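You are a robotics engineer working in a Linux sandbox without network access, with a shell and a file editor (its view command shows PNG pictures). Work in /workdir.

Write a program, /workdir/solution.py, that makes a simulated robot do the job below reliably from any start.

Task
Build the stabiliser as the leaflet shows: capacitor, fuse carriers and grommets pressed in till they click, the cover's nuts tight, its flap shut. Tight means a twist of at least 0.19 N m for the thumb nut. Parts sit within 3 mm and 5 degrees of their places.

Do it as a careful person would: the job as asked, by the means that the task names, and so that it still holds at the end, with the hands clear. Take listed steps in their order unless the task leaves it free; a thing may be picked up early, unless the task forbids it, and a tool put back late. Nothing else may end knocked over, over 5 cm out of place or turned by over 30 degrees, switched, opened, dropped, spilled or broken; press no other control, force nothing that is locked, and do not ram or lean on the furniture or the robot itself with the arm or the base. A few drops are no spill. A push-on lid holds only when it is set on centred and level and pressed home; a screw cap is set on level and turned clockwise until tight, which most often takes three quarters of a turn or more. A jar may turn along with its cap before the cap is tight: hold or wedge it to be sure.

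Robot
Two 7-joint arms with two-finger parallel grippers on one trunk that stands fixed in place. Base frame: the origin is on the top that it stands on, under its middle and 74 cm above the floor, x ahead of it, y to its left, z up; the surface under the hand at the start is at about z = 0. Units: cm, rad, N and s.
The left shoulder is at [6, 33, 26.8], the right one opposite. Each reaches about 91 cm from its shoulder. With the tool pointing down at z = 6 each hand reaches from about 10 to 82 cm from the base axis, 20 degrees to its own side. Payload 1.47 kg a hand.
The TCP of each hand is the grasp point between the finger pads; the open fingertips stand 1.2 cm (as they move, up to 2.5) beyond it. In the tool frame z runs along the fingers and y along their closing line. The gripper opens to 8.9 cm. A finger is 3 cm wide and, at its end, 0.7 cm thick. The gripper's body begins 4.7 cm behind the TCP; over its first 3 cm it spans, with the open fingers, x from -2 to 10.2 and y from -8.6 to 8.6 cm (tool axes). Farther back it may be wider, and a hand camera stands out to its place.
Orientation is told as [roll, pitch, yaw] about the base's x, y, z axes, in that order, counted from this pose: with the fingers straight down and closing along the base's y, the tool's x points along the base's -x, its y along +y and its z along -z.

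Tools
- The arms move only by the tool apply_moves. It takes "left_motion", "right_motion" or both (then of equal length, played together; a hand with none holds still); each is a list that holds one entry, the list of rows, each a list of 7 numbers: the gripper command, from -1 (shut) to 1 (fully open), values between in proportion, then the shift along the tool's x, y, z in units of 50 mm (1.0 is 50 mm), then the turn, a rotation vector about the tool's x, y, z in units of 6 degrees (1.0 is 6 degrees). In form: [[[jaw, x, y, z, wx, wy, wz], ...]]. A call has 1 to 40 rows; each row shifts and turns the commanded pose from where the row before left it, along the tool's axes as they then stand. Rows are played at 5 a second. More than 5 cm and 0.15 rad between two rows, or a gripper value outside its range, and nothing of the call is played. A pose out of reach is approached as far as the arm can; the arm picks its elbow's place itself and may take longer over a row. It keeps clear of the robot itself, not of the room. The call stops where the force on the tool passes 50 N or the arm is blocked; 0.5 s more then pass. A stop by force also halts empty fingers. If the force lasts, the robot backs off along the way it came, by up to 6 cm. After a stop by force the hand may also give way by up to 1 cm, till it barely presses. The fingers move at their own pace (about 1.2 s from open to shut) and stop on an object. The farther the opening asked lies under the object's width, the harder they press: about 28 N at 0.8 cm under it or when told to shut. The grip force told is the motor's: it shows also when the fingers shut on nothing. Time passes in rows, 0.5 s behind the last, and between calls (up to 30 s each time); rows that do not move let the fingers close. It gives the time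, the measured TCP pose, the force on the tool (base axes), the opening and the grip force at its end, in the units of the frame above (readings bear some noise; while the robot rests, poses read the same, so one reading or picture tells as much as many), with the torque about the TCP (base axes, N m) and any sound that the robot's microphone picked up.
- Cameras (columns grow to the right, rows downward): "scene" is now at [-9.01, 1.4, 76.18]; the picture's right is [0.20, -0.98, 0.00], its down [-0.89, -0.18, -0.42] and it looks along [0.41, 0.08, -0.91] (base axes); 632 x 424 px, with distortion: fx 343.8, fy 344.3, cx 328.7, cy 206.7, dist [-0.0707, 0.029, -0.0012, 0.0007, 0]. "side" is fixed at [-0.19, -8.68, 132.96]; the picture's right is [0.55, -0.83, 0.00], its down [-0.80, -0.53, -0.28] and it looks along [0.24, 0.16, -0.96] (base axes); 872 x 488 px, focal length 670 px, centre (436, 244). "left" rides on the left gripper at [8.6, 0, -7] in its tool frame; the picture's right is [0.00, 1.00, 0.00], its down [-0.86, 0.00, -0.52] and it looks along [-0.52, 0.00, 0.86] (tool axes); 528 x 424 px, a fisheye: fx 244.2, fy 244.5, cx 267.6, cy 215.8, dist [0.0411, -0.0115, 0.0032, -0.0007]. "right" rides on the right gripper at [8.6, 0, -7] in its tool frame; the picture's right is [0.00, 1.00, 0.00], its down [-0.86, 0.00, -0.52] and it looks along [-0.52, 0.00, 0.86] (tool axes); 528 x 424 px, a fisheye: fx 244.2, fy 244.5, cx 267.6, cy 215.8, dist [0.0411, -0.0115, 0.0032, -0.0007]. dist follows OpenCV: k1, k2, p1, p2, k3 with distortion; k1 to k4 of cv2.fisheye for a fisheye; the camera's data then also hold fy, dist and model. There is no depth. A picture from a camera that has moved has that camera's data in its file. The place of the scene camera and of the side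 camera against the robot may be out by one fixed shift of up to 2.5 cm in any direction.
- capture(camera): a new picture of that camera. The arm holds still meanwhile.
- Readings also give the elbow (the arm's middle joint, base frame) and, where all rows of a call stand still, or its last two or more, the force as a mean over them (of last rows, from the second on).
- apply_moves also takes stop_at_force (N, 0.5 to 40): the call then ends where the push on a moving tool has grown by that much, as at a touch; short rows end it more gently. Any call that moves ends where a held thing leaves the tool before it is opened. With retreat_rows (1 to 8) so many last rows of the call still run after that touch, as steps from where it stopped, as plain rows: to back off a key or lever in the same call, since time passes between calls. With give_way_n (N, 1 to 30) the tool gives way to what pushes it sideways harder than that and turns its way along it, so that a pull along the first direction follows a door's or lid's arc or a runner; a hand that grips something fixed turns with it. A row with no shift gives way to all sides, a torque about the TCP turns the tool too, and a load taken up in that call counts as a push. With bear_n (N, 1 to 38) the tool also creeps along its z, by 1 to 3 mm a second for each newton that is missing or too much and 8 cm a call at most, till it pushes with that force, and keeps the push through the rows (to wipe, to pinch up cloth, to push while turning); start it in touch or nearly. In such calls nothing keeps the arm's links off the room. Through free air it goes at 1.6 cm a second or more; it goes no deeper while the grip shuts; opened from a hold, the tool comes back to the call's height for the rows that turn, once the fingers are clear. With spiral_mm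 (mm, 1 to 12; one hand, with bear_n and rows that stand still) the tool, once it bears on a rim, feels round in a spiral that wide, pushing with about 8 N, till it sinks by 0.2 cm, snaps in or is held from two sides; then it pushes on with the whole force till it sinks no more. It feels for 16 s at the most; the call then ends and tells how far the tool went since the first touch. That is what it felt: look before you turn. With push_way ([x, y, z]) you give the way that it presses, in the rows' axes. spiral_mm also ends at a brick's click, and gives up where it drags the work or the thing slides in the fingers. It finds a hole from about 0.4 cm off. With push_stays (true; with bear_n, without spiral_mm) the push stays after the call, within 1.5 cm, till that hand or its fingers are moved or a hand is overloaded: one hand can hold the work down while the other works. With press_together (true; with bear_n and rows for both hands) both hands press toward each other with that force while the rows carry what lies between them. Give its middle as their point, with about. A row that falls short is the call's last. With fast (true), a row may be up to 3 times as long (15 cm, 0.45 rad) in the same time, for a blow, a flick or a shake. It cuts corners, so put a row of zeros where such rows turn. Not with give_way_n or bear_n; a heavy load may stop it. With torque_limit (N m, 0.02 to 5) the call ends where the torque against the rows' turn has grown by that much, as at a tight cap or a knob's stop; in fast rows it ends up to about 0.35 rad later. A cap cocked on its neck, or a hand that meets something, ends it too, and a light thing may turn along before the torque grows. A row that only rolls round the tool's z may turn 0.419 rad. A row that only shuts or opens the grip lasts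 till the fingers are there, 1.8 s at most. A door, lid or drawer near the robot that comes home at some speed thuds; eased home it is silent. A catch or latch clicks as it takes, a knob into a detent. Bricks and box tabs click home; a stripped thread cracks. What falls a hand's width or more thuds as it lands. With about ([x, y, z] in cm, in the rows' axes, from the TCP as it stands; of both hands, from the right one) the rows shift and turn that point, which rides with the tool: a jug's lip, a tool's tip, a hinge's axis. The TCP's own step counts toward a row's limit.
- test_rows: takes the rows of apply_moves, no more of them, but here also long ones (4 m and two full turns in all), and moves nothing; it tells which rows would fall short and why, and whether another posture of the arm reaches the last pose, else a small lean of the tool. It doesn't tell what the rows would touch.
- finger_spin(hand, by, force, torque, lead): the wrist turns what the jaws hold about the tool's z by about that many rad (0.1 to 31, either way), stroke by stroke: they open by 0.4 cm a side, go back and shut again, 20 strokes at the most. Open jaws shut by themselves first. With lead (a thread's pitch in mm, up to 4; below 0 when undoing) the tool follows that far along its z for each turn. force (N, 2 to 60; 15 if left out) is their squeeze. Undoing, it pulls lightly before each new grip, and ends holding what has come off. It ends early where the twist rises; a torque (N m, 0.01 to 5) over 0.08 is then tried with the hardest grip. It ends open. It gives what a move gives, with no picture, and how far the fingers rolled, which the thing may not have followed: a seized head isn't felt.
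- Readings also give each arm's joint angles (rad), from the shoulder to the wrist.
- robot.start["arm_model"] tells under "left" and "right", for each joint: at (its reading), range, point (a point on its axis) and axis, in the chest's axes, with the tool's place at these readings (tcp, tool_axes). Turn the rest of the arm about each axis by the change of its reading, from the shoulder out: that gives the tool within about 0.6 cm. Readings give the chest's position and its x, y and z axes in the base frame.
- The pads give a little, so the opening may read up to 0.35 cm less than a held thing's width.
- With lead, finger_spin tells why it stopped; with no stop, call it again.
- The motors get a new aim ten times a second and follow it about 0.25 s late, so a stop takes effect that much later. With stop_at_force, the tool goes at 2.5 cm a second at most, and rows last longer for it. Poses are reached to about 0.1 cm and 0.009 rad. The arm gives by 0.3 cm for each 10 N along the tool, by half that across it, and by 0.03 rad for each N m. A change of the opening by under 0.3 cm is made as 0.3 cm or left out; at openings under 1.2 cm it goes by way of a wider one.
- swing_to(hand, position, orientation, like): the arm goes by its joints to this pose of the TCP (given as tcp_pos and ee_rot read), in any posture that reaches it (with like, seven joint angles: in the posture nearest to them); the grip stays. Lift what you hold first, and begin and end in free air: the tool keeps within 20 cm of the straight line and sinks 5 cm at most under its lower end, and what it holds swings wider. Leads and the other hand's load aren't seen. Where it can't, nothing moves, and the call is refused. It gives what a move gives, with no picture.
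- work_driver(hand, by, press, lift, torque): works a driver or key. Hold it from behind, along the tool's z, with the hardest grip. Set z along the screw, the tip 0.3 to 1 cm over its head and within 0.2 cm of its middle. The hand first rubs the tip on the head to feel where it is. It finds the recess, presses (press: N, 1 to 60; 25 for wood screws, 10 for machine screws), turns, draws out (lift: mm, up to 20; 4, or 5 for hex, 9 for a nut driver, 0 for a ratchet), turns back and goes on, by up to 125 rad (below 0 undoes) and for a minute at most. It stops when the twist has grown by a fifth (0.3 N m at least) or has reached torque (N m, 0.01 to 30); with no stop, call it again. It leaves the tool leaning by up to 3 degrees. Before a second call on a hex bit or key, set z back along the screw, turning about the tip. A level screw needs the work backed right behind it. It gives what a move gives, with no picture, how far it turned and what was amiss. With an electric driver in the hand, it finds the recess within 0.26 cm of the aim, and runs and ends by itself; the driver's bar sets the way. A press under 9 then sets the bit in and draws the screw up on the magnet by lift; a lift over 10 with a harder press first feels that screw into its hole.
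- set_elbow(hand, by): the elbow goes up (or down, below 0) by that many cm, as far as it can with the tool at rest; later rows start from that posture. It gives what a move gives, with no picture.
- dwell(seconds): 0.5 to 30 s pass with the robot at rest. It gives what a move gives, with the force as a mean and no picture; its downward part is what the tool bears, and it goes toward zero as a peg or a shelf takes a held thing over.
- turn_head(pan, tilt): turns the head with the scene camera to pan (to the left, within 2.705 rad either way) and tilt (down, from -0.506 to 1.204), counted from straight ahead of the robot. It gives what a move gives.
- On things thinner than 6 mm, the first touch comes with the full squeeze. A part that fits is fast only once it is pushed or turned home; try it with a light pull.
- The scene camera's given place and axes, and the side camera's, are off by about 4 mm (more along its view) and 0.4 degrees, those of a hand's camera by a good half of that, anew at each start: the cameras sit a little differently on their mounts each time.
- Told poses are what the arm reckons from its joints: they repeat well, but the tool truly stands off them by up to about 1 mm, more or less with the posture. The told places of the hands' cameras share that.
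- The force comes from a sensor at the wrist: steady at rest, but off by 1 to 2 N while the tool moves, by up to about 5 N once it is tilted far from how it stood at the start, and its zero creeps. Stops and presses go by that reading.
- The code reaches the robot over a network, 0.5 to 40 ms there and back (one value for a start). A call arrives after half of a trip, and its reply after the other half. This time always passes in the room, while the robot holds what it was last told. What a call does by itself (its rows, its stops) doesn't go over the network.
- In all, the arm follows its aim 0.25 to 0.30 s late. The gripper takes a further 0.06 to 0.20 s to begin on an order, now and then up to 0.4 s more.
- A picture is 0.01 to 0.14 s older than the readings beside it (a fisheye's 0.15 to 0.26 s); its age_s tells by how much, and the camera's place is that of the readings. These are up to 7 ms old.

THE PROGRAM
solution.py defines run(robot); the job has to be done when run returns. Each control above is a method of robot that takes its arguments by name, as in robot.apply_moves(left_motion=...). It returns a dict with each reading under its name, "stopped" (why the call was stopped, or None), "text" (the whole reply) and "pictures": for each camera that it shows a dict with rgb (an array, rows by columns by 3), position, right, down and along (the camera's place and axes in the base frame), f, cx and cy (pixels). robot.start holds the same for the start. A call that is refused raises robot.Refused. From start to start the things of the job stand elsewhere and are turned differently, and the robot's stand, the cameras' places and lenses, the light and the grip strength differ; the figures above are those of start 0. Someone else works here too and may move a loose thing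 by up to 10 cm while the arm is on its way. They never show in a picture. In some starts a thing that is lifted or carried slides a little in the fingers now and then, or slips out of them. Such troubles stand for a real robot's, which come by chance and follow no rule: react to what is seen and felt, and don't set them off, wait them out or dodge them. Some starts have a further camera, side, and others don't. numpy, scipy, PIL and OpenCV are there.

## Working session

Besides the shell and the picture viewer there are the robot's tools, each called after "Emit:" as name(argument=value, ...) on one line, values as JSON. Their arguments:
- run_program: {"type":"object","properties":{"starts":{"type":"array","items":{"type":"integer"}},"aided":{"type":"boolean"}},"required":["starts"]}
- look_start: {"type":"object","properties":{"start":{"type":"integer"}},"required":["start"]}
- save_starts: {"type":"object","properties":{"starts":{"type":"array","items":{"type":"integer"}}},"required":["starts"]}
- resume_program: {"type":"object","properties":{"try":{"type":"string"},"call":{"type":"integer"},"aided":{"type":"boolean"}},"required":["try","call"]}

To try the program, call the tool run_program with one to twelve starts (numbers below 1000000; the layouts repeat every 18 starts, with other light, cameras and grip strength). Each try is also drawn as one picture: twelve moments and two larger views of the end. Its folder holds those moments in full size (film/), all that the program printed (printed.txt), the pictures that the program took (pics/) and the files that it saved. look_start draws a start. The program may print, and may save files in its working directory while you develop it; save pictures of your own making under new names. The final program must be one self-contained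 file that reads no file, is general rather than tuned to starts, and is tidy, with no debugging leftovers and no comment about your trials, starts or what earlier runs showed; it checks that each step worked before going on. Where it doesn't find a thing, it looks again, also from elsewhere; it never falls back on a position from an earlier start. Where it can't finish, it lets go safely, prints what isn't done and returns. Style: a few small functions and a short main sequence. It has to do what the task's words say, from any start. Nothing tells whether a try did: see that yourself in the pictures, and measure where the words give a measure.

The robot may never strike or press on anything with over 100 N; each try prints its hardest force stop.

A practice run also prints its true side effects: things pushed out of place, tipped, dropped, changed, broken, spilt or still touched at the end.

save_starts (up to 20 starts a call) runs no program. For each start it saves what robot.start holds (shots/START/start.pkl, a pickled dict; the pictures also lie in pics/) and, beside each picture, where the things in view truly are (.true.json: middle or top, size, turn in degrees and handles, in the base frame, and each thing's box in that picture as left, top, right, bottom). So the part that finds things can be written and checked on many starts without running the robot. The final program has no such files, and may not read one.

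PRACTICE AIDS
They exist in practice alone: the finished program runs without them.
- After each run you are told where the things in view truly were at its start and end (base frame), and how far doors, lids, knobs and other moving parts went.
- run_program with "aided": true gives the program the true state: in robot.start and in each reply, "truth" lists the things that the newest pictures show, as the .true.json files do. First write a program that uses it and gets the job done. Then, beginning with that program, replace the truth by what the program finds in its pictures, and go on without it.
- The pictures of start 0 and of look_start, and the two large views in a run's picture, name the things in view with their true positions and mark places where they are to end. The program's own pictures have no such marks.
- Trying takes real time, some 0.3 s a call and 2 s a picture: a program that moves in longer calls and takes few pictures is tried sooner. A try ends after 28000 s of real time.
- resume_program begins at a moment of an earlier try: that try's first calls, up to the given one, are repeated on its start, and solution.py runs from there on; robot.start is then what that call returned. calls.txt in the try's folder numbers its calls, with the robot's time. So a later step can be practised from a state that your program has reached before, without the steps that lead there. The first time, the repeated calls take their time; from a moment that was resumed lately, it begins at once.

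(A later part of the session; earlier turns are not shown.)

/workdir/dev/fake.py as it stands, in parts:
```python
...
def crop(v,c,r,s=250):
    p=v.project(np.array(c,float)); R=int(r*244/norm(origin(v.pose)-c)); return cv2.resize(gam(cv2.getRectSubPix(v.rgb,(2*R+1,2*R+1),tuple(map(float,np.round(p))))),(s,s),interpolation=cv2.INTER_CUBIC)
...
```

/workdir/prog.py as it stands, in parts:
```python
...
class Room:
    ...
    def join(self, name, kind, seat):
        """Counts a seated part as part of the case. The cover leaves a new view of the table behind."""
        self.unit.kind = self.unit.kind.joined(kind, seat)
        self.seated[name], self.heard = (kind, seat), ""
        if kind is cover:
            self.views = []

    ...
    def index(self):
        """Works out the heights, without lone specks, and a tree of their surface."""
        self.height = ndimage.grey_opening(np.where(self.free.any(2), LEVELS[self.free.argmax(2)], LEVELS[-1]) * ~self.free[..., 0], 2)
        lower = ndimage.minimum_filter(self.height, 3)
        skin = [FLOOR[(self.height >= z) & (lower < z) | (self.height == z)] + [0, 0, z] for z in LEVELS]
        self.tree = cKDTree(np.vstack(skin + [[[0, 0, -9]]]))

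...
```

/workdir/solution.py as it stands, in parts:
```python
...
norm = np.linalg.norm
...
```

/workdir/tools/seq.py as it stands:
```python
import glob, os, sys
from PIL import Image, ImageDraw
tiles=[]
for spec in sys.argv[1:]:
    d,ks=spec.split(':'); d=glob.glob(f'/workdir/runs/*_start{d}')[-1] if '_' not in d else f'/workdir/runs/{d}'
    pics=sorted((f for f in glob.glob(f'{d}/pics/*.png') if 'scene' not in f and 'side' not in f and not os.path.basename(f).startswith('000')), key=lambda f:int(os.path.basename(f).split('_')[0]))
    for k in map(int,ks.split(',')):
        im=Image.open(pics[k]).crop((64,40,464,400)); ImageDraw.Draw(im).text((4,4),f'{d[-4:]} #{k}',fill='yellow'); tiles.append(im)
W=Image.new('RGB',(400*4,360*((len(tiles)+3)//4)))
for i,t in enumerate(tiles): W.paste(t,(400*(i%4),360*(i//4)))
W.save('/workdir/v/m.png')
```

View /workdir/runs/042_start5009/film.png

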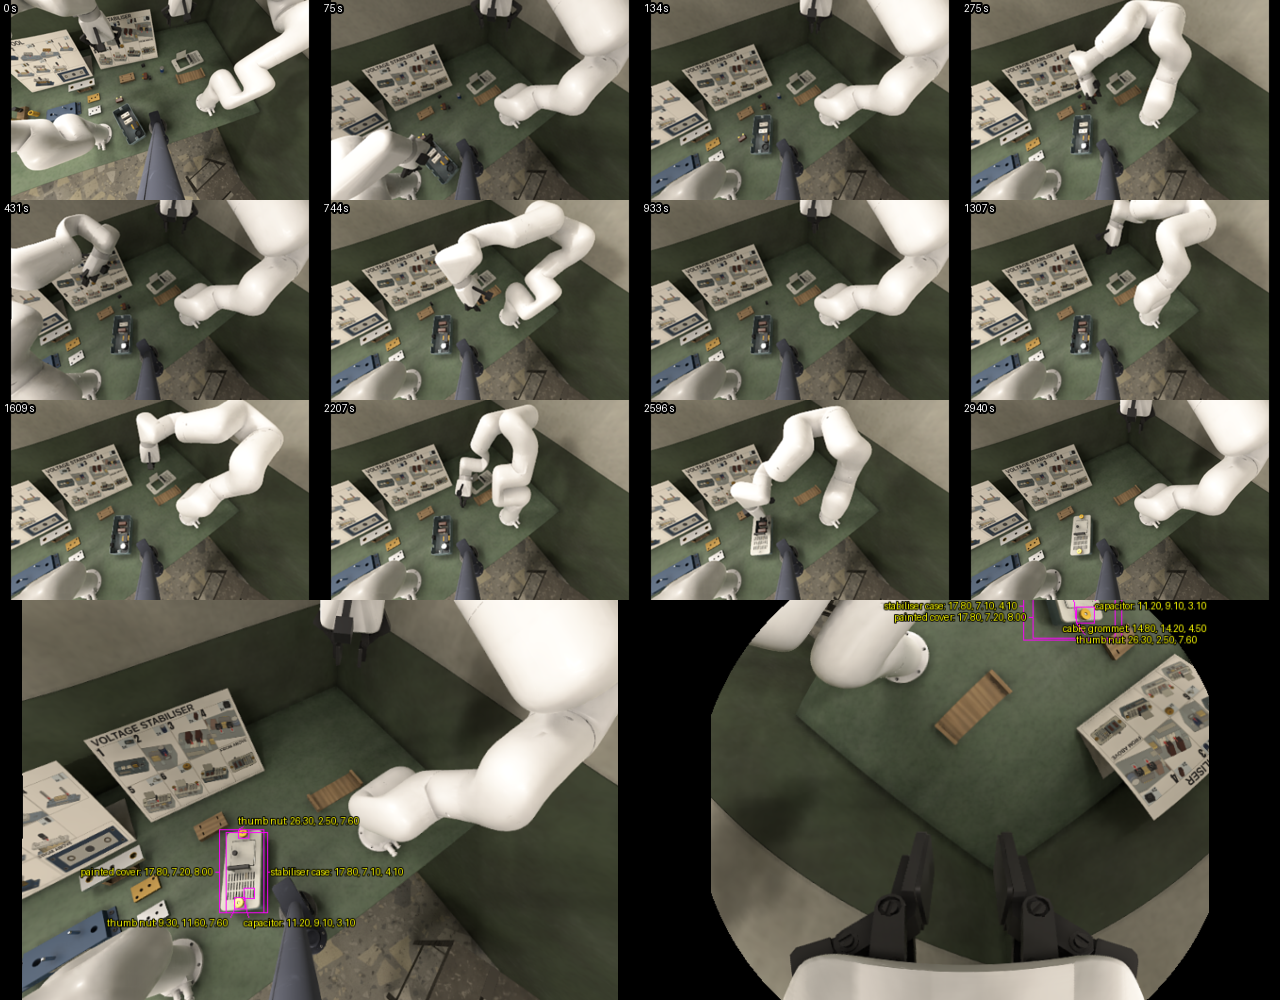

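```bash
cd /workdir && cat > /tmp/before2.py <<'EOF'
import glob, os, sys
from PIL import Image, ImageDraw
ev={'041_start5000':[33,63,90,104,114,153],'041_start5003':[19,39,54,90],'041_start5004':[41,62,109],'041_start5005':[60],'041_start5006':[35,74],
    '042_start5009':[40,67,84,102,134,148,162,177,191,205,218],'042_start5011':[23],'042_start5012':[40,71,86],'042_start5013':[30],'042_start5017':[36]}
tiles=[]
for d,ks in ev.items():
    calls=[l.split() for l in open(f'/workdir/runs/{d}/calls.txt')]
    caps=[i for i,c in enumerate(calls) if c[3]=='capture'][1:]
    pics=sorted((f for f in glob.glob(f'/workdir/runs/{d}/pics/*.png') if 'scene' not in f and 'side' not in f and not os.path.basename(f).startswith('000')), key=lambda f:int(os.path.basename(f).split('_')[0]))
    for k in ks:
        n=caps[k]
        print(d,k,n+1,calls[n][1],len(caps)==len(pics),''.join({'apply_moves':'m','swing_to':'S','dwell':'d','capture':'C','finger_spin':'F'}.get(c[3],'?') for c in calls[n-40:n+1]))
        im=Image.open(pics[k-1]).resize((330,265)); ImageDraw.Draw(im).text((4,4),f'{d[-4:]} #{k-1}',fill='yellow'); tiles.append(im)
for name,ts in (('m',tiles[:16]),('m2',tiles[16:])):
    W=Image.new('RGB',(330*5,265*4))
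    for i,t in enumerate(ts): W.paste(t,(330*(i%5),265*(i//5)))
    W.save(f'/workdir/v/{name}.png')
EOF
python /tmp/before2.py
```

```text
041_start5000 33 148 248.1 True dCSmdCmmmmSdCmmmmmmmmSdCSdCSmdCmmmmmmSSdC
041_start5000 63 291 506.0 True mdCmmmmSmmmmSdCSdCSmdCmmmmSSdCmSSmmmmSSdC
041_start5000 90 416 715.8 True SmdCmmmmSdCmmmmmmmmmmmSdCSdCSmdCmmmmmSSdC
041_start5000 104 462 792.0 True CSdCSdCSSdCSdCSdCSdCSSdCSdCSdCSdCSdCmSSdC
041_start5000 114 510 867.3 True SdCSdCSSdCSdCSdCSSdCSdCSmmmmmmmmmmmmmSSdC
041_start5000 153 691 1328.5 True mmmSdCmmmmmFmFmFmmSdCSSSdCSmdCmmmmSSmSSdC
041_start5003 19 83 132.4 True SdCSdCSSdCSSSdCSdCSSdCSdCSdCSSmdCmmmmmSdC
041_start5003 39 164 309.8 True CSdCSdCSmdCmmmmmSmmmmSdCSdCSmdCmmmmSmSSdC
041_start5003 54 220 416.6 True dCSdCSdCSSdCSdCSdCSdCSdCSdCSSmdCmmmmSmSdC
041_start5003 90 397 811.1 True CSmdCmmmmSmmmmSdCSdCSmdCmmmmSdCmSmmmmSSdC
041_start5004 41 216 395.8 True mmmmmmmmmmmSSSmdCmmmSdCSSdCSmdCmmmmmSSSdC
041_start5004 62 304 542.5 True mdCmmmmSmmmmSdCSdCSSmdCmmmmSSdCmSSmmmmSdC
041_start5004 109 532 1104.6 True dCmmmmSSdCmmmmFmFmFmmSSdCSdCSmdCmmmmmSSdC
041_start5005 60 322 617.8 True dCSdCSSdCSdCSdCSdCSdCSdCSdCSmdCmmmmSmSSdC
041_start5006 35 187 366.6 True dCmmmmSdCmmmmmmmmmmSdCSdCSmdCmmmmmSSSSSdC
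041_start5006 74 342 637.0 True dCSdCSdCSdCSdCSdCSdCSmdCmmmmSdCmmmmmmSSdC
042_start5009 40 197 353.7 True SdCSSmdCmmmmSSdCmmmmmmSSdCSdCSSSmdCmmmSdC
042_start5009 67 321 585.4 True dCmmmmSdCmmmmmmmmmmSdCSSdCSSmdCmmmmSmSSdC
042_start5009 84 381 699.4 True SdCSdCSdCSdCSdCSdCSdCSdCSSdCSSmdCmmmSSSdC
042_start5009 102 456 834.5 True SSdCSdCSmdCmmmmmSSmmmmSdCSdCSmdCmmmmmSSdC
042_start5009 134 638 1284.5 True CmmmmmmmmmmmSmdCmmmmmmmmSmdCmmmmmmmmmSSdC
042_start5009 148 702 1417.6 True dCSdCSdCSdCSSmdCmmmmmmmmSmdCmmmmmmmmmSSdC
042_start5009 162 766 1551.5 True SdCSdCSdCSdCSmdCmmmmmmmmSmdCmmmmmmmmmSSdC
042_start5009 177 823 1670.5 True SdCSdCSdCSdCSdCSdCSdCSdCSSmdCmmmmmmmmSSdC
042_start5009 191 887 1809.4 True SdCSdCSdCSdCSmdCmmmmmmmmSmdCmmmmmmmmmSSdC
042_start5009 205 950 1939.4 True SdCSdCSdCSdCSmdCmmmmmmmmSmdCmmmmmmmmmSSdC
042_start5009 218 1000 2041.4 True SdCSSdCSdCSdCSdCSdCSdCSdCSmdCmmmmmmmmSSdC
042_start5011 23 104 184.2 True CSmdCmmmmSdCmmmmmmmmmSdCSdCSSmdCmmmmmSSdC
042_start5012 40 200 369.7 True dCmmmmSSSSdCmmmmmmmmmSdCSdCSSSmdCmmmmmSdC
042_start5012 71 357 676.3 True mdCmmmmSdCmmmmmmmmmSdCSdCSSSSSmdCmmmmmSdC
042_start5012 86 406 756.9 True CSdCSSdCSdCSdCSdCSdCSdCSdCSdCSdCSmdCmSSdC
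042_start5013 30 149 282.9 True SmdCmmmmSSdCmmmmmmmmSdCSdCSmdCmmmmSmmSSdC
042_start5017 36 172 301.9 True mSSdCSdCSmdCmmmmSmmmmSdCSdCSmdCmmmmmmSSdC
```

View /workdir/v/m.png

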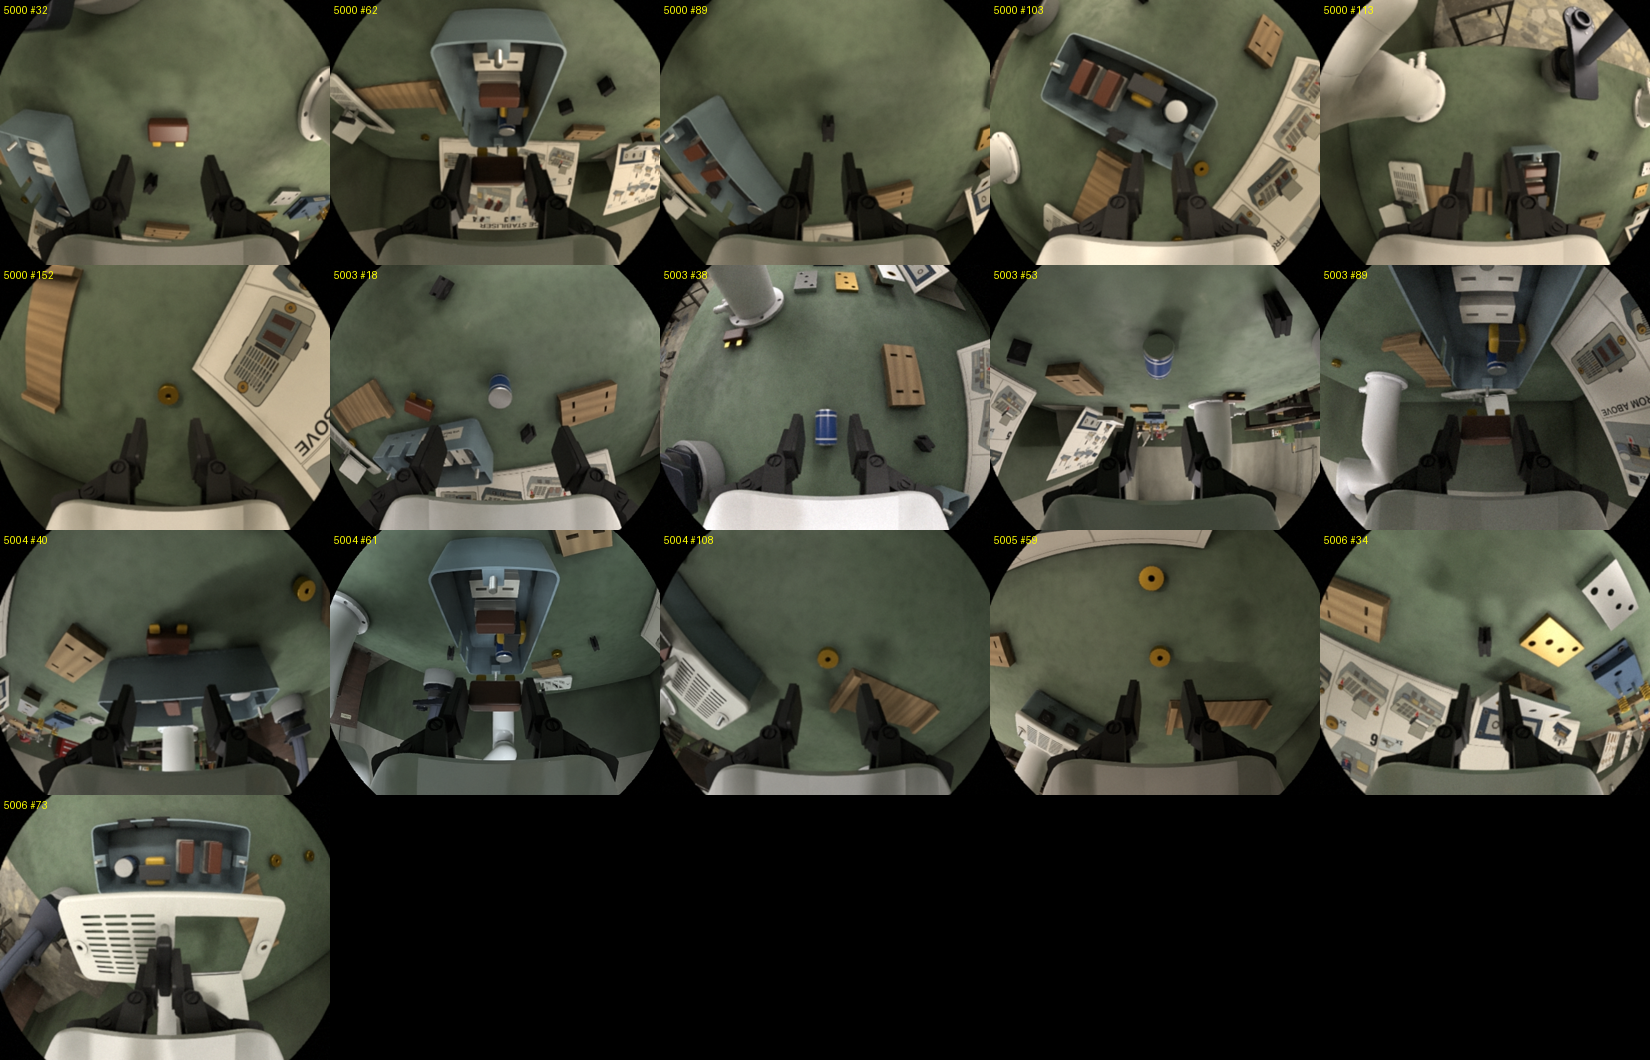

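View /workdir/v/m2.png

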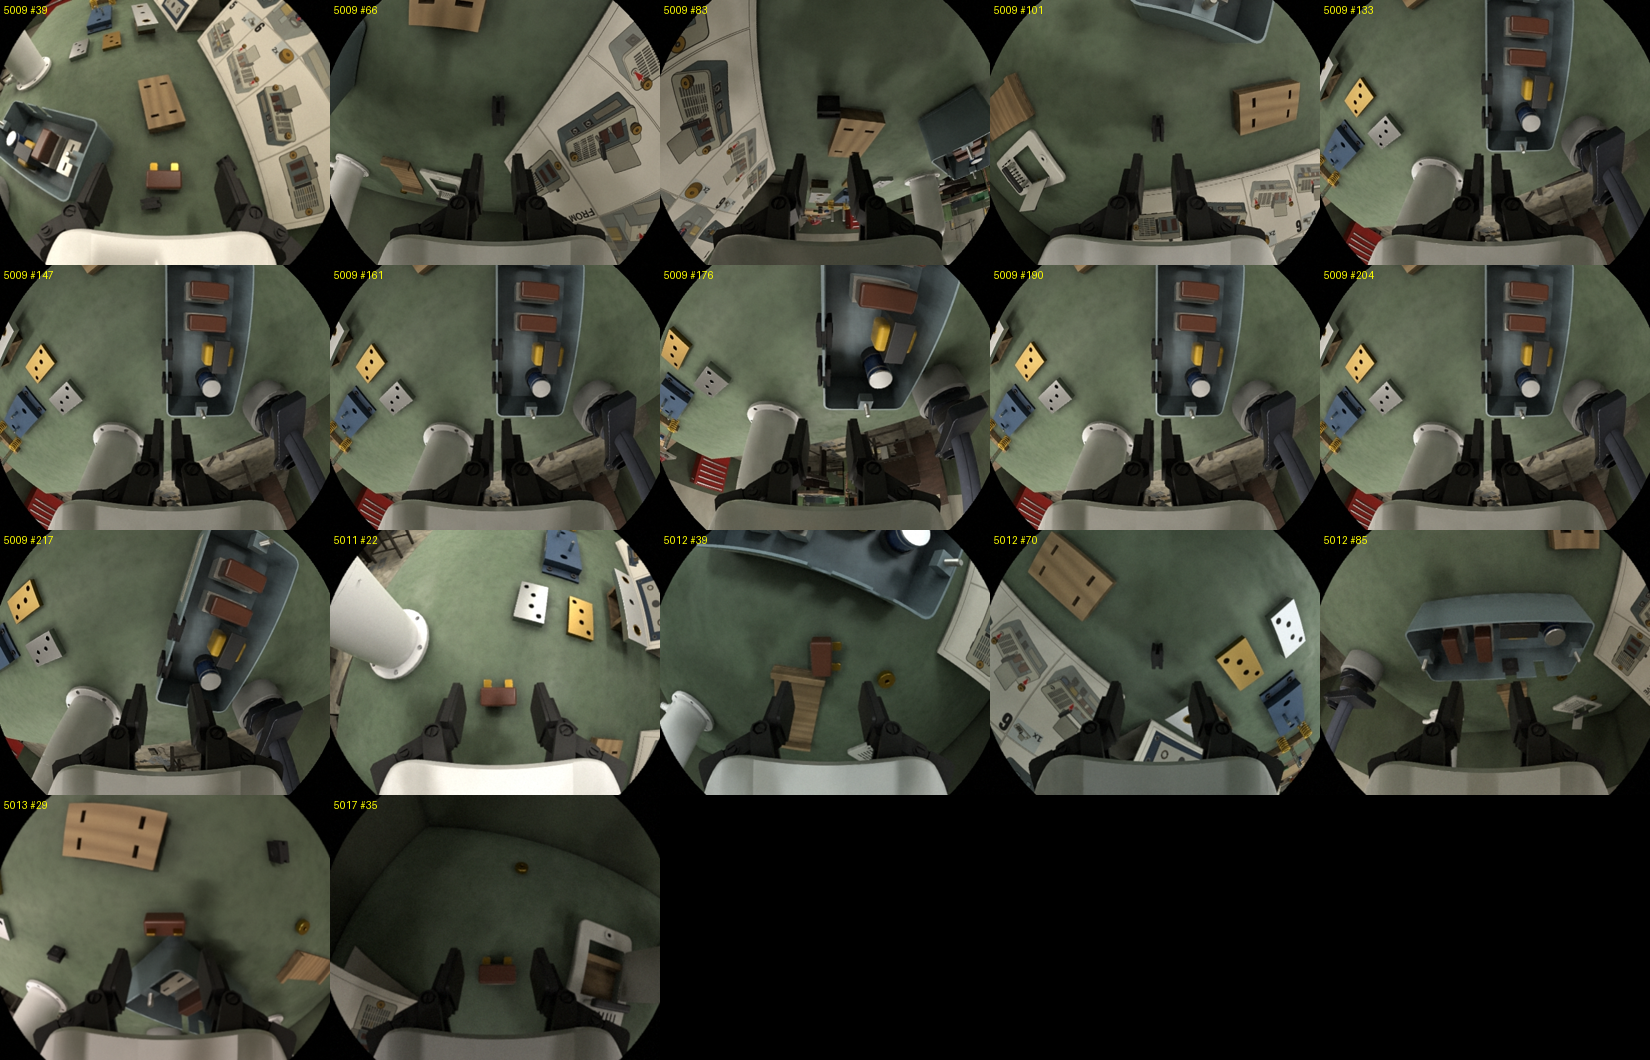

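```bash
cd /workdir && python tools/seq.py 042_start5009:114,115,116,117,131,132,217,228,229,230,231,232,233,234,235,236 && python - <<'EOF'
calls=[l.split() for l in open('/workdir/runs/042_start5009/calls.txt')]
caps=[i for i,c in enumerate(calls) if c[3]=='capture'][1:]
s=''
for i in range(caps[110],caps[250]):
    c=calls[i]
    s+= f' C{caps.index(i)}@{i+1} ' if c[3]=='capture' else {'apply_moves':'m','swing_to':'S','dwell':'d','finger_spin':'F'}.get(c[3],'?')
print(s)
EOF
```

```text
 C110@481 Sd C111@484 Sd C112@487 Sd C113@490 Sd C114@493 Sd C115@496 SSd C116@500 Sd C117@503 SSSmd C118@509 mmmmmSmmmmSd C119@522 Sd C120@525 Smd C121@529 mmmmmSmmmmSd C122@542 Sd C123@545 Smd C124@549 mmmmmSmmmmSd C125@562 Sd C126@565 Smd C127@569 mmmmmSmmmmSd C128@582 Sd C129@585 SSSmd C130@591 mmmmSd C131@598 mmmmmmmmmmmSmd C132@613 mmmmmmmmSmd C133@625 mmmmmmmmmSSd C134@638 Sd C135@641 Sd C136@644 Sd C137@647 Sd C138@650 SSd C139@654 Sd C140@657 Sd C141@660 Sd C142@663 Sd C143@666 Sd C144@669 Sd C145@672 SSmd C146@677 mmmmmmmmSmd C147@689 mmmmmmmmmSSd C148@702 SSd C149@706 Sd C150@709 Sd C151@712 Sd C152@715 SSd C153@719 Sd C154@722 Sd C155@725 Sd C156@728 Sd C157@731 Sd C158@734 Sd C159@737 Smd C160@741 mmmmmmmmSmd C161@753 mmmmmmmmmSSd C162@766 Sd C163@769 Sd C164@772 Sd C165@775 Sd C166@778 SSd C167@782 Sd C168@785 Sd C169@788 Sd C170@791 Sd C171@794 Sd C172@797 Sd C173@800 Sd C174@803 Sd C175@806 SSmd C176@811 mmmmmmmmSSd C177@823 SSd C178@827 Sd C179@830 Sd C180@833 Sd C181@836 SSd C182@840 Sd C183@843 Sd C184@846 Sd C185@849 Sd C186@852 Sd C187@855 Sd C188@858 Smd C189@862 mmmmmmmmSmd C190@874 mmmmmmmmmSSd C191@887 Sd C192@890 Sd C193@893 Sd C194@896 Sd C195@899 SSd C196@903 Sd C197@906 Sd C198@909 Sd C199@912 Sd C200@915 Sd C201@918 Sd C202@921 Smd C203@925 mmmmmmmmSmd C204@937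 mmmmmmmmmSSd C205@950 Sd C206@953 Sd C207@956 Sd C208@959 Sd C209@962 SSd C210@966 Sd C211@969 Sd C212@972 Sd C213@975 Sd C214@978 Sd C215@981 Sd C216@984 Smd C217@988 mmmmmmmmSSd C218@1000 Sd C219@1003 Sd C220@1006 Sd C221@1009 SSd C222@1013 SSd C223@1017 Sd C224@1020 Sd C225@1023 Sd C226@1026 Sd C227@1029 Sd C228@1032 Sd C229@1035 SSd C230@1039 Sd C231@1042 SSmd C232@1047 mmmmmSmmmmSd C233@1060 Sd C234@1063 SSmd C235@1068 mmmmSmmmmSd C236@1080 Sd C237@1083 SSSmd C238@1089 mmmmSSmmmmSd C239@1102 Sd C240@1105 Smd C241@1109 mmmmSd C242@1116 mmmmmmmmmSd C243@1128 Sd C244@1131 Sd C245@1134 SSSd C246@1139 Smd C247@1143 mmmmSSd C248@1151 mmmmmmmmSSSd C249@1164 Sd
```

View /workdir/v/m.png

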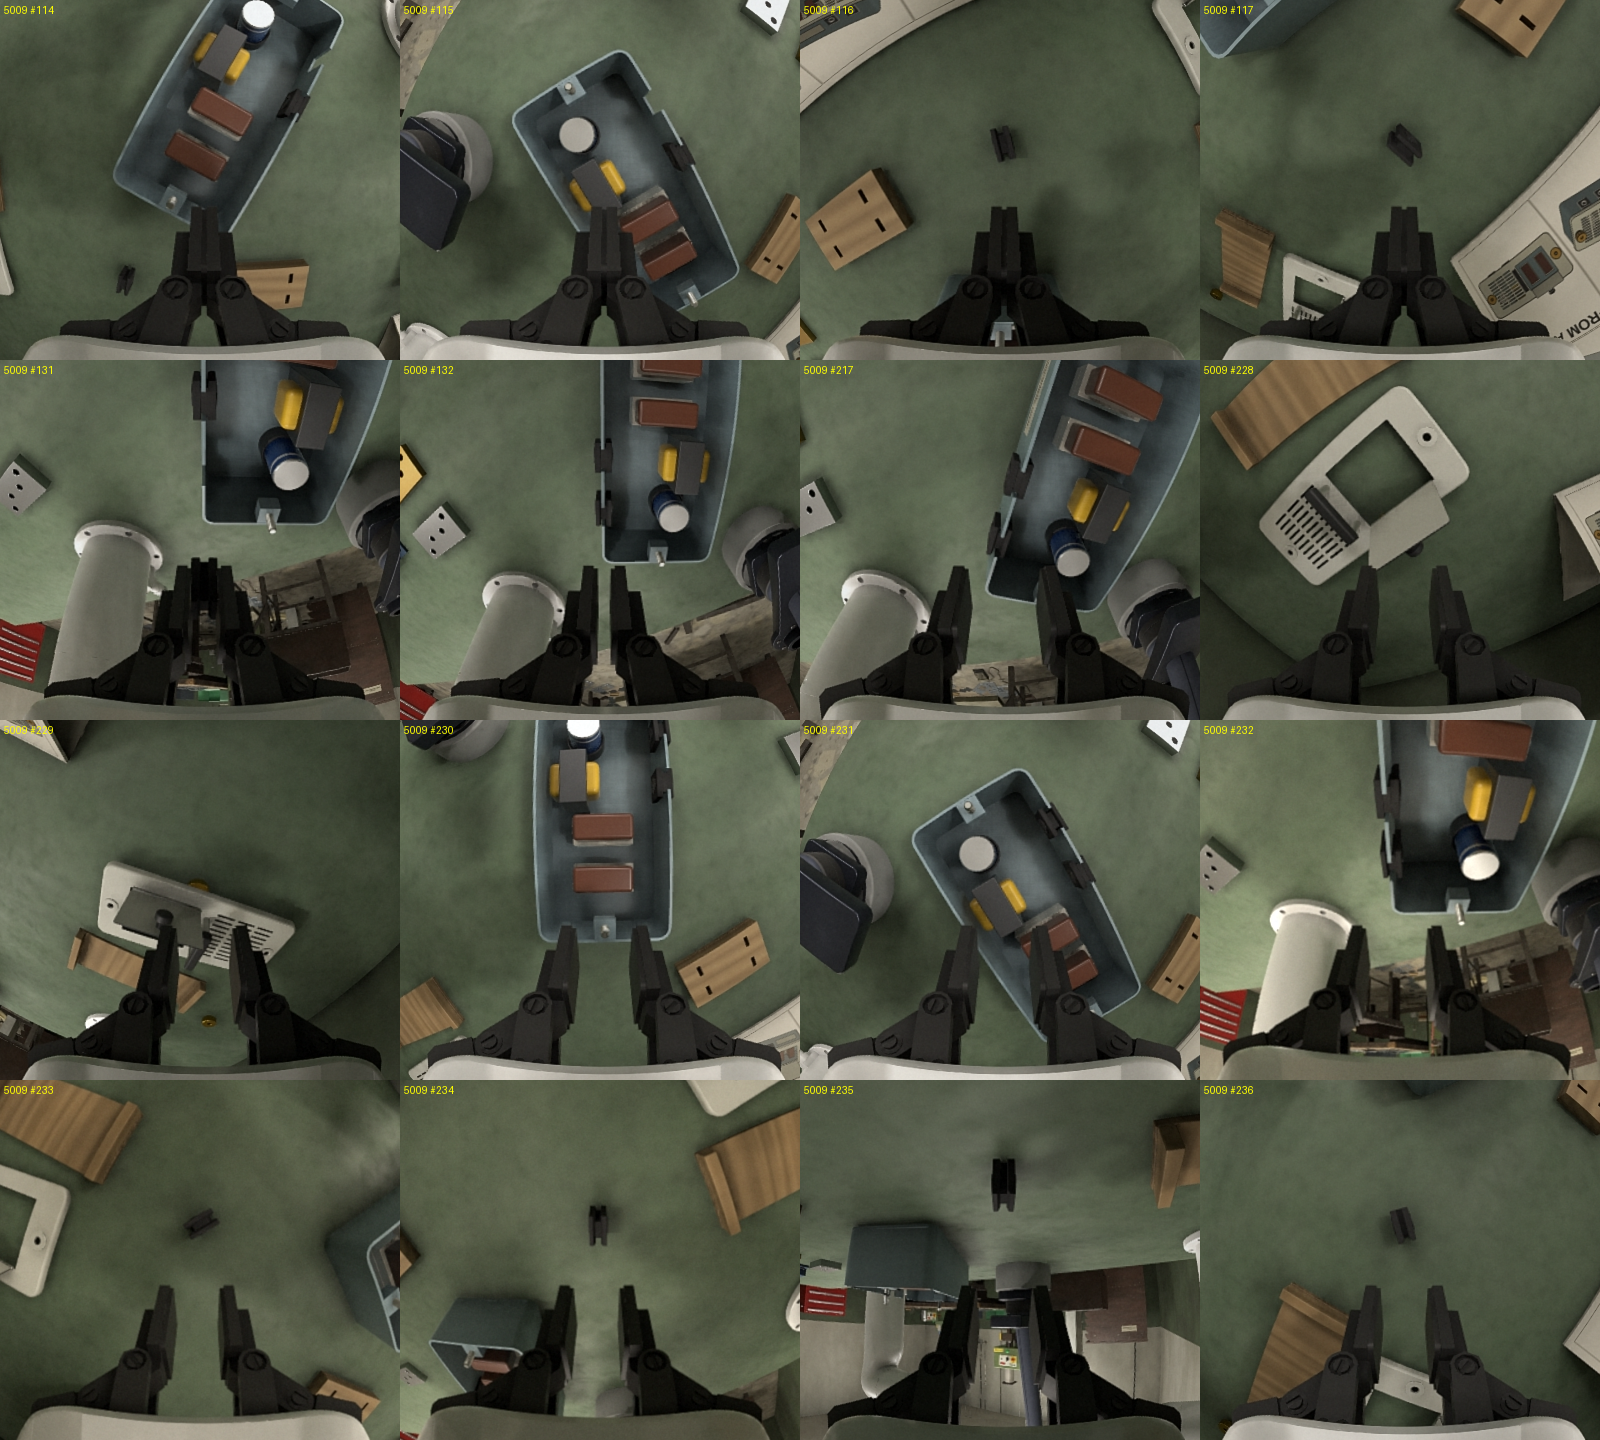

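```bash
cd /workdir && cat > /tmp/chk.py <<'EOF'
import numpy as np, glob
from PIL import Image, ImageDraw
# case, cover, capacitor, carriers, grommets, nuts: x y z yaw, as reported at the end of each try
T={5000:"24.3 -3.0 4.1 25|24.4 -2.9 8.0 -65|29.9 1.2 3.1 0|18.8 -5.6 4.1 -155|22.4 -3.9 4.1 25|31.8 -4.8 4.5 -155|27.7 -6.8 4.5 -155|33.0 1.1 7.6 0|15.7 -7.1 7.6 0",
5001:"24.0 0.1 4.1 -89|24.1 0.0 8.0 -180|25.6 -6.7 3.1 0|24.1 2.2 4.1 -89|24.0 6.2 4.1 -89|19.3 -6.0 4.5 90|19.2 -1.4 4.5 91|24.2 -9.5 7.6 0|23.9 9.7 7.6 0",
5002:"28.7 -12.8 4.1 -37|28.8 -12.8 8.0 -127|35.0 -15.7 3.1 0|27.1 -11.5 4.2 -37|23.9 -9.1 4.1 -37|26.9 -17.5 4.5 -37|30.6 -20.3 4.5 -37|21.1 -7.0 7.6 0|36.4 -18.5 7.6 0",
5003:"34.7 -12.7 4.1 -92|34.6 -12.7 8.0 178|35.8 -19.5 3.1 0|34.8 -10.6 4.2 88|35.0 -6.6 4.1 88|29.8 -13.9 4.5 -92|29.6 -18.5 4.5 -92|35.0 -3.1 7.6 0|34.3 -22.3 7.6 0",
5004:"29.6 15.9 4.1 -119|29.6 15.8 8.0 152|27.5 9.3 3.1 0|30.7 17.7 4.1 61|32.6 21.2 4.1 -119|24.7 17.0 4.5 -119|22.4 13.0 4.5 61|25.0 7.5 7.6 0|34.2 24.3 7.6 0",
5005:"25.1 11.8 4.1 56|25.1 11.8 8.0 -34|27.8 18.2 3.1 0|23.9 10.1 4.1 56|21.7 6.7 4.1 56|29.9 10.2 4.5 -124|32.5 14.0 4.5 55|30.5 19.7 7.6 0|19.7 3.9 7.6 0",
5006:"23.4 -5.2 4.1 145|23.4 -5.2 8.0 55|17.1 -2.4 3.1 0|25.1 -6.5 4.1 145|28.4 -8.7 4.1 145|21.4 2.2 4.5 -35|25.1 -0.4 4.5 145|31.3 -10.8 7.6 0|15.6 0.4 7.6 0",
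5007:"20.8 13.0 4.1 -89|20.7 13.0 8.0 -179|22.2 6.2 3.1 0|20.8 15.1 4.1 91|20.7 19.1 4.1 91|15.9 11.5 4.5 91|16.0 6.9 4.5 91|20.7 22.6 7.6 0|20.9 3.4 7.6 0",
5008:"32.3 5.6 4.1 3|32.4 5.7 8.0 -87|39.0 7.4 3.1 0|26.2 5.3 4.1 3|30.2 5.4 4.2 3|34.0 0.8 4.5 -177|38.6 1.1 4.5 4|41.9 6.2 7.6 0|22.7 5.0 7.6 0",
5009:"17.8 7.1 4.1 152|17.8 7.2 8.0 62|11.2 9.1 3.1 0|23.2 4.1 4.1 152|19.7 6.1 4.1 152|18.9 12.0 4.5 -28|14.8 14.2 4.5 152|26.3 2.5 7.6 0|9.3 11.6 7.6 0",
5010:"24.5 -16.4 4.1 -59|24.6 -16.3 8.0 -149|29.2 -21.5 3.1 0|21.4 -11.2 4.1 -59|23.4 -14.6 4.1 -59|21.1 -20.1 4.5 -59|23.5 -24.1 4.5 121|29.5 -24.6 7.6 0|19.6 -8.2 7.6 0",
5011:"31.2 0.4 4.1 -103|31.2 0.4 8.0 167|31.0 -6.5 3.1 0|32.5 6.4 4.1 77|31.7 2.5 4.1 -103|26.1 0.1 4.5 -103|25.1 -4.3 4.5 -102|33.3 9.8 7.6 0|29.1 -8.9 7.6 0",
5012:"32.2 1.2 4.1 -10|32.2 1.2 8.0 -100|39.1 1.3 3.1 0|30.1 1.6 4.1 170|26.2 2.3 4.1 -10|32.7 -3.9 4.5 169|37.2 -4.7 4.5 170|41.6 -0.5 7.6 0|22.7 2.9 7.6 0",
5013:"24.0 -0.1 4.1 -117|23.9 -0.2 8.0 153|22.1 -6.8 3.1 0|26.7 5.3 4.1 63|24.9 1.8 4.1 -117|19.0 0.9 4.5 62|16.9 -3.2 4.5 63|19.6 -8.6 7.6 0|28.4 8.4 7.6 0",
5014:"26.3 -5.8 4.1 88|26.3 -5.7 8.0 -2|25.2 1.1 3.1 0|26.1 -11.9 4.1 -92|26.3 -7.9 4.1 -92|31.4 0.0 4.5 87|31.2 -4.6 4.5 87|26.7 3.8 7.6 0|25.9 -15.4 7.6 0",
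5015:"31.9 8.6 4.1 104|32.0 8.7 8.0 14|29.0 14.9 3.1 0|32.5 6.6 4.1 -76|33.4 2.7 4.1 104|36.3 11.1 4.5 103|35.3 15.6 4.5 104|34.2 -0.7 7.6 0|29.7 17.9 7.6 0",
5016:"31.6 6.7 4.1 -101|31.7 6.8 8.0 169|31.6 -0.2 3.1 0|32.1 8.8 4.1 79|32.9 12.7 4.1 79|26.6 6.3 4.5 -102|25.7 1.8 4.5 -102|29.7 -2.7 7.6 0|33.5 16.2 7.6 0",
5017:"23.1 6.8 4.1 126|23.2 6.7 8.0 36|18.0 11.4 3.1 0|24.4 5.1 4.1 -54|26.7 1.9 4.1 126|23.5 14.5 4.5 -54|26.2 10.8 4.5 -53|28.8 -0.9 7.6 0|17.5 14.5 7.6 0"}
seats=[[(0,0,8.0)],[(6.8,1.4,3.05)]]+[[(-2.1,0,4.05),(-6.1,0,4.05)]]*2+[[(1.4,-4.9,4.5),(6.02,-4.9,4.5)]]*2+[[(-9.57,0,7.6),(9.57,0,7.6)]]*2
W=Image.new('RGB',(298*6,200*3))
for i,(n,s) in enumerate(T.items()):
    r=np.array([list(map(float,p.split())) for p in s.split('|')]); a=np.radians(r[0,3]); R=np.array([[np.cos(a),-np.sin(a)],[np.sin(a),np.cos(a)]])
    loc=np.c_[(r[1:,:2]-r[0,:2])@R,r[1:,2]]
    d=[min(np.linalg.norm(l-q) for q in qs) for l,qs in zip(loc,seats)]
    ang=[abs((r[1,3]-r[0,3]+90+180)%360-180)]+[abs((r[k,3]-r[0,3]+90)%180-90) for k in (3,4,5,6)]
    print(n,f'worst offset {10*max(d):.1f} mm, worst turn {max(ang):.0f} deg')
    im=Image.open(glob.glob(f'runs/04[12]_start{n}/film.png')[0]).crop((971,400,1269,600)); ImageDraw.Draw(im).text((240,4),str(n),fill='yellow'); W.paste(im,(298*(i%6),200*(i//6)))
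W.save('v/m.png')
EOF
python /tmp/chk.py; md5sum solution.py final_041.py
```

```text
5000 worst offset 1.4 mm, worst turn 0 deg
5001 worst offset 1.5 mm, worst turn 1 deg
5002 worst offset 1.7 mm, worst turn 0 deg
5003 worst offset 1.5 mm, worst turn 0 deg
5004 worst offset 1.0 mm, worst turn 1 deg
5005 worst offset 0.8 mm, worst turn 1 deg
5006 worst offset 1.4 mm, worst turn 0 deg
5007 worst offset 1.3 mm, worst turn 0 deg
5008 worst offset 1.8 mm, worst turn 1 deg
5009 worst offset 1.5 mm, worst turn 0 deg
5010 worst offset 1.4 mm, worst turn 0 deg
5011 worst offset 1.0 mm, worst turn 1 deg
5012 worst offset 1.2 mm, worst turn 1 deg
5013 worst offset 1.4 mm, worst turn 1 deg
5014 worst offset 1.0 mm, worst turn 1 deg
5015 worst offset 1.4 mm, worst turn 1 deg
5016 worst offset 1.5 mm, worst turn 1 deg
5017 worst offset 1.4 mm, worst turn 1 deg
a0f7c0818df42c1b39abd5e821d7b866  solution.py
a0f7c0818df42c1b39abd5e821d7b866  final_041.py
```

View /workdir/v/m.png

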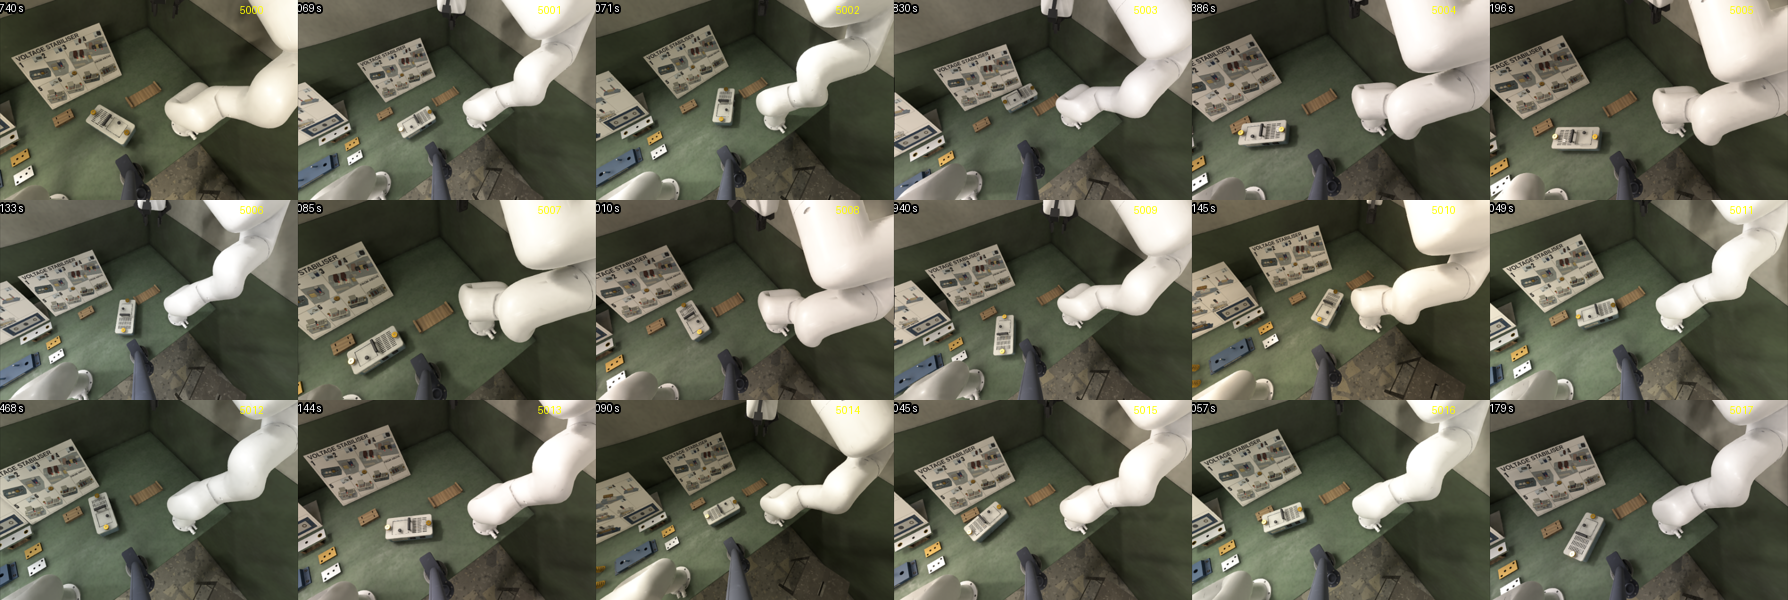

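```bash
cd /workdir && python tools/seq.py 042_start5012:70,81,82,83,84,85,96,97 041_start5003:18,29,30,31,32,34,37,38
```

```text
(no output)
```

View /workdir/v/m.png

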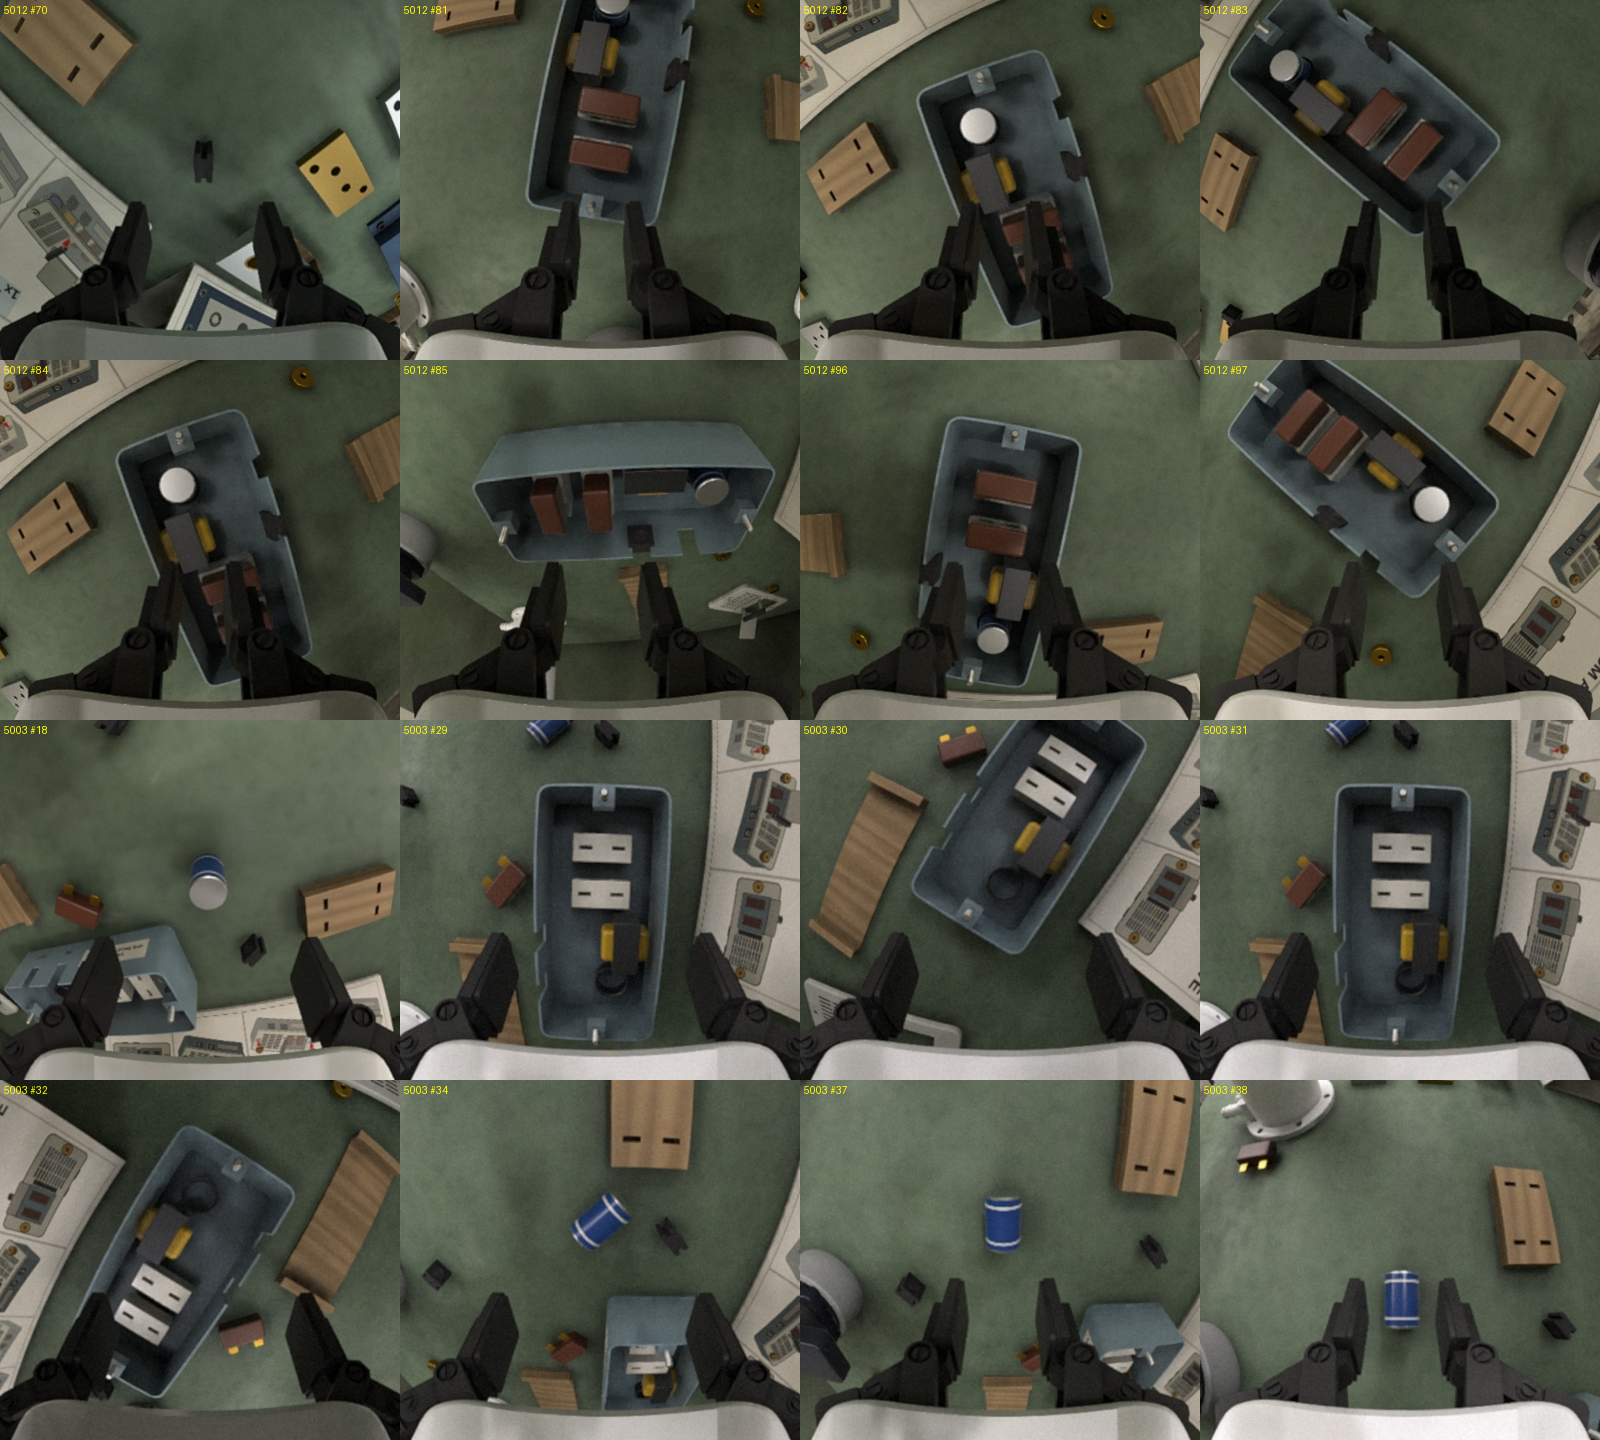

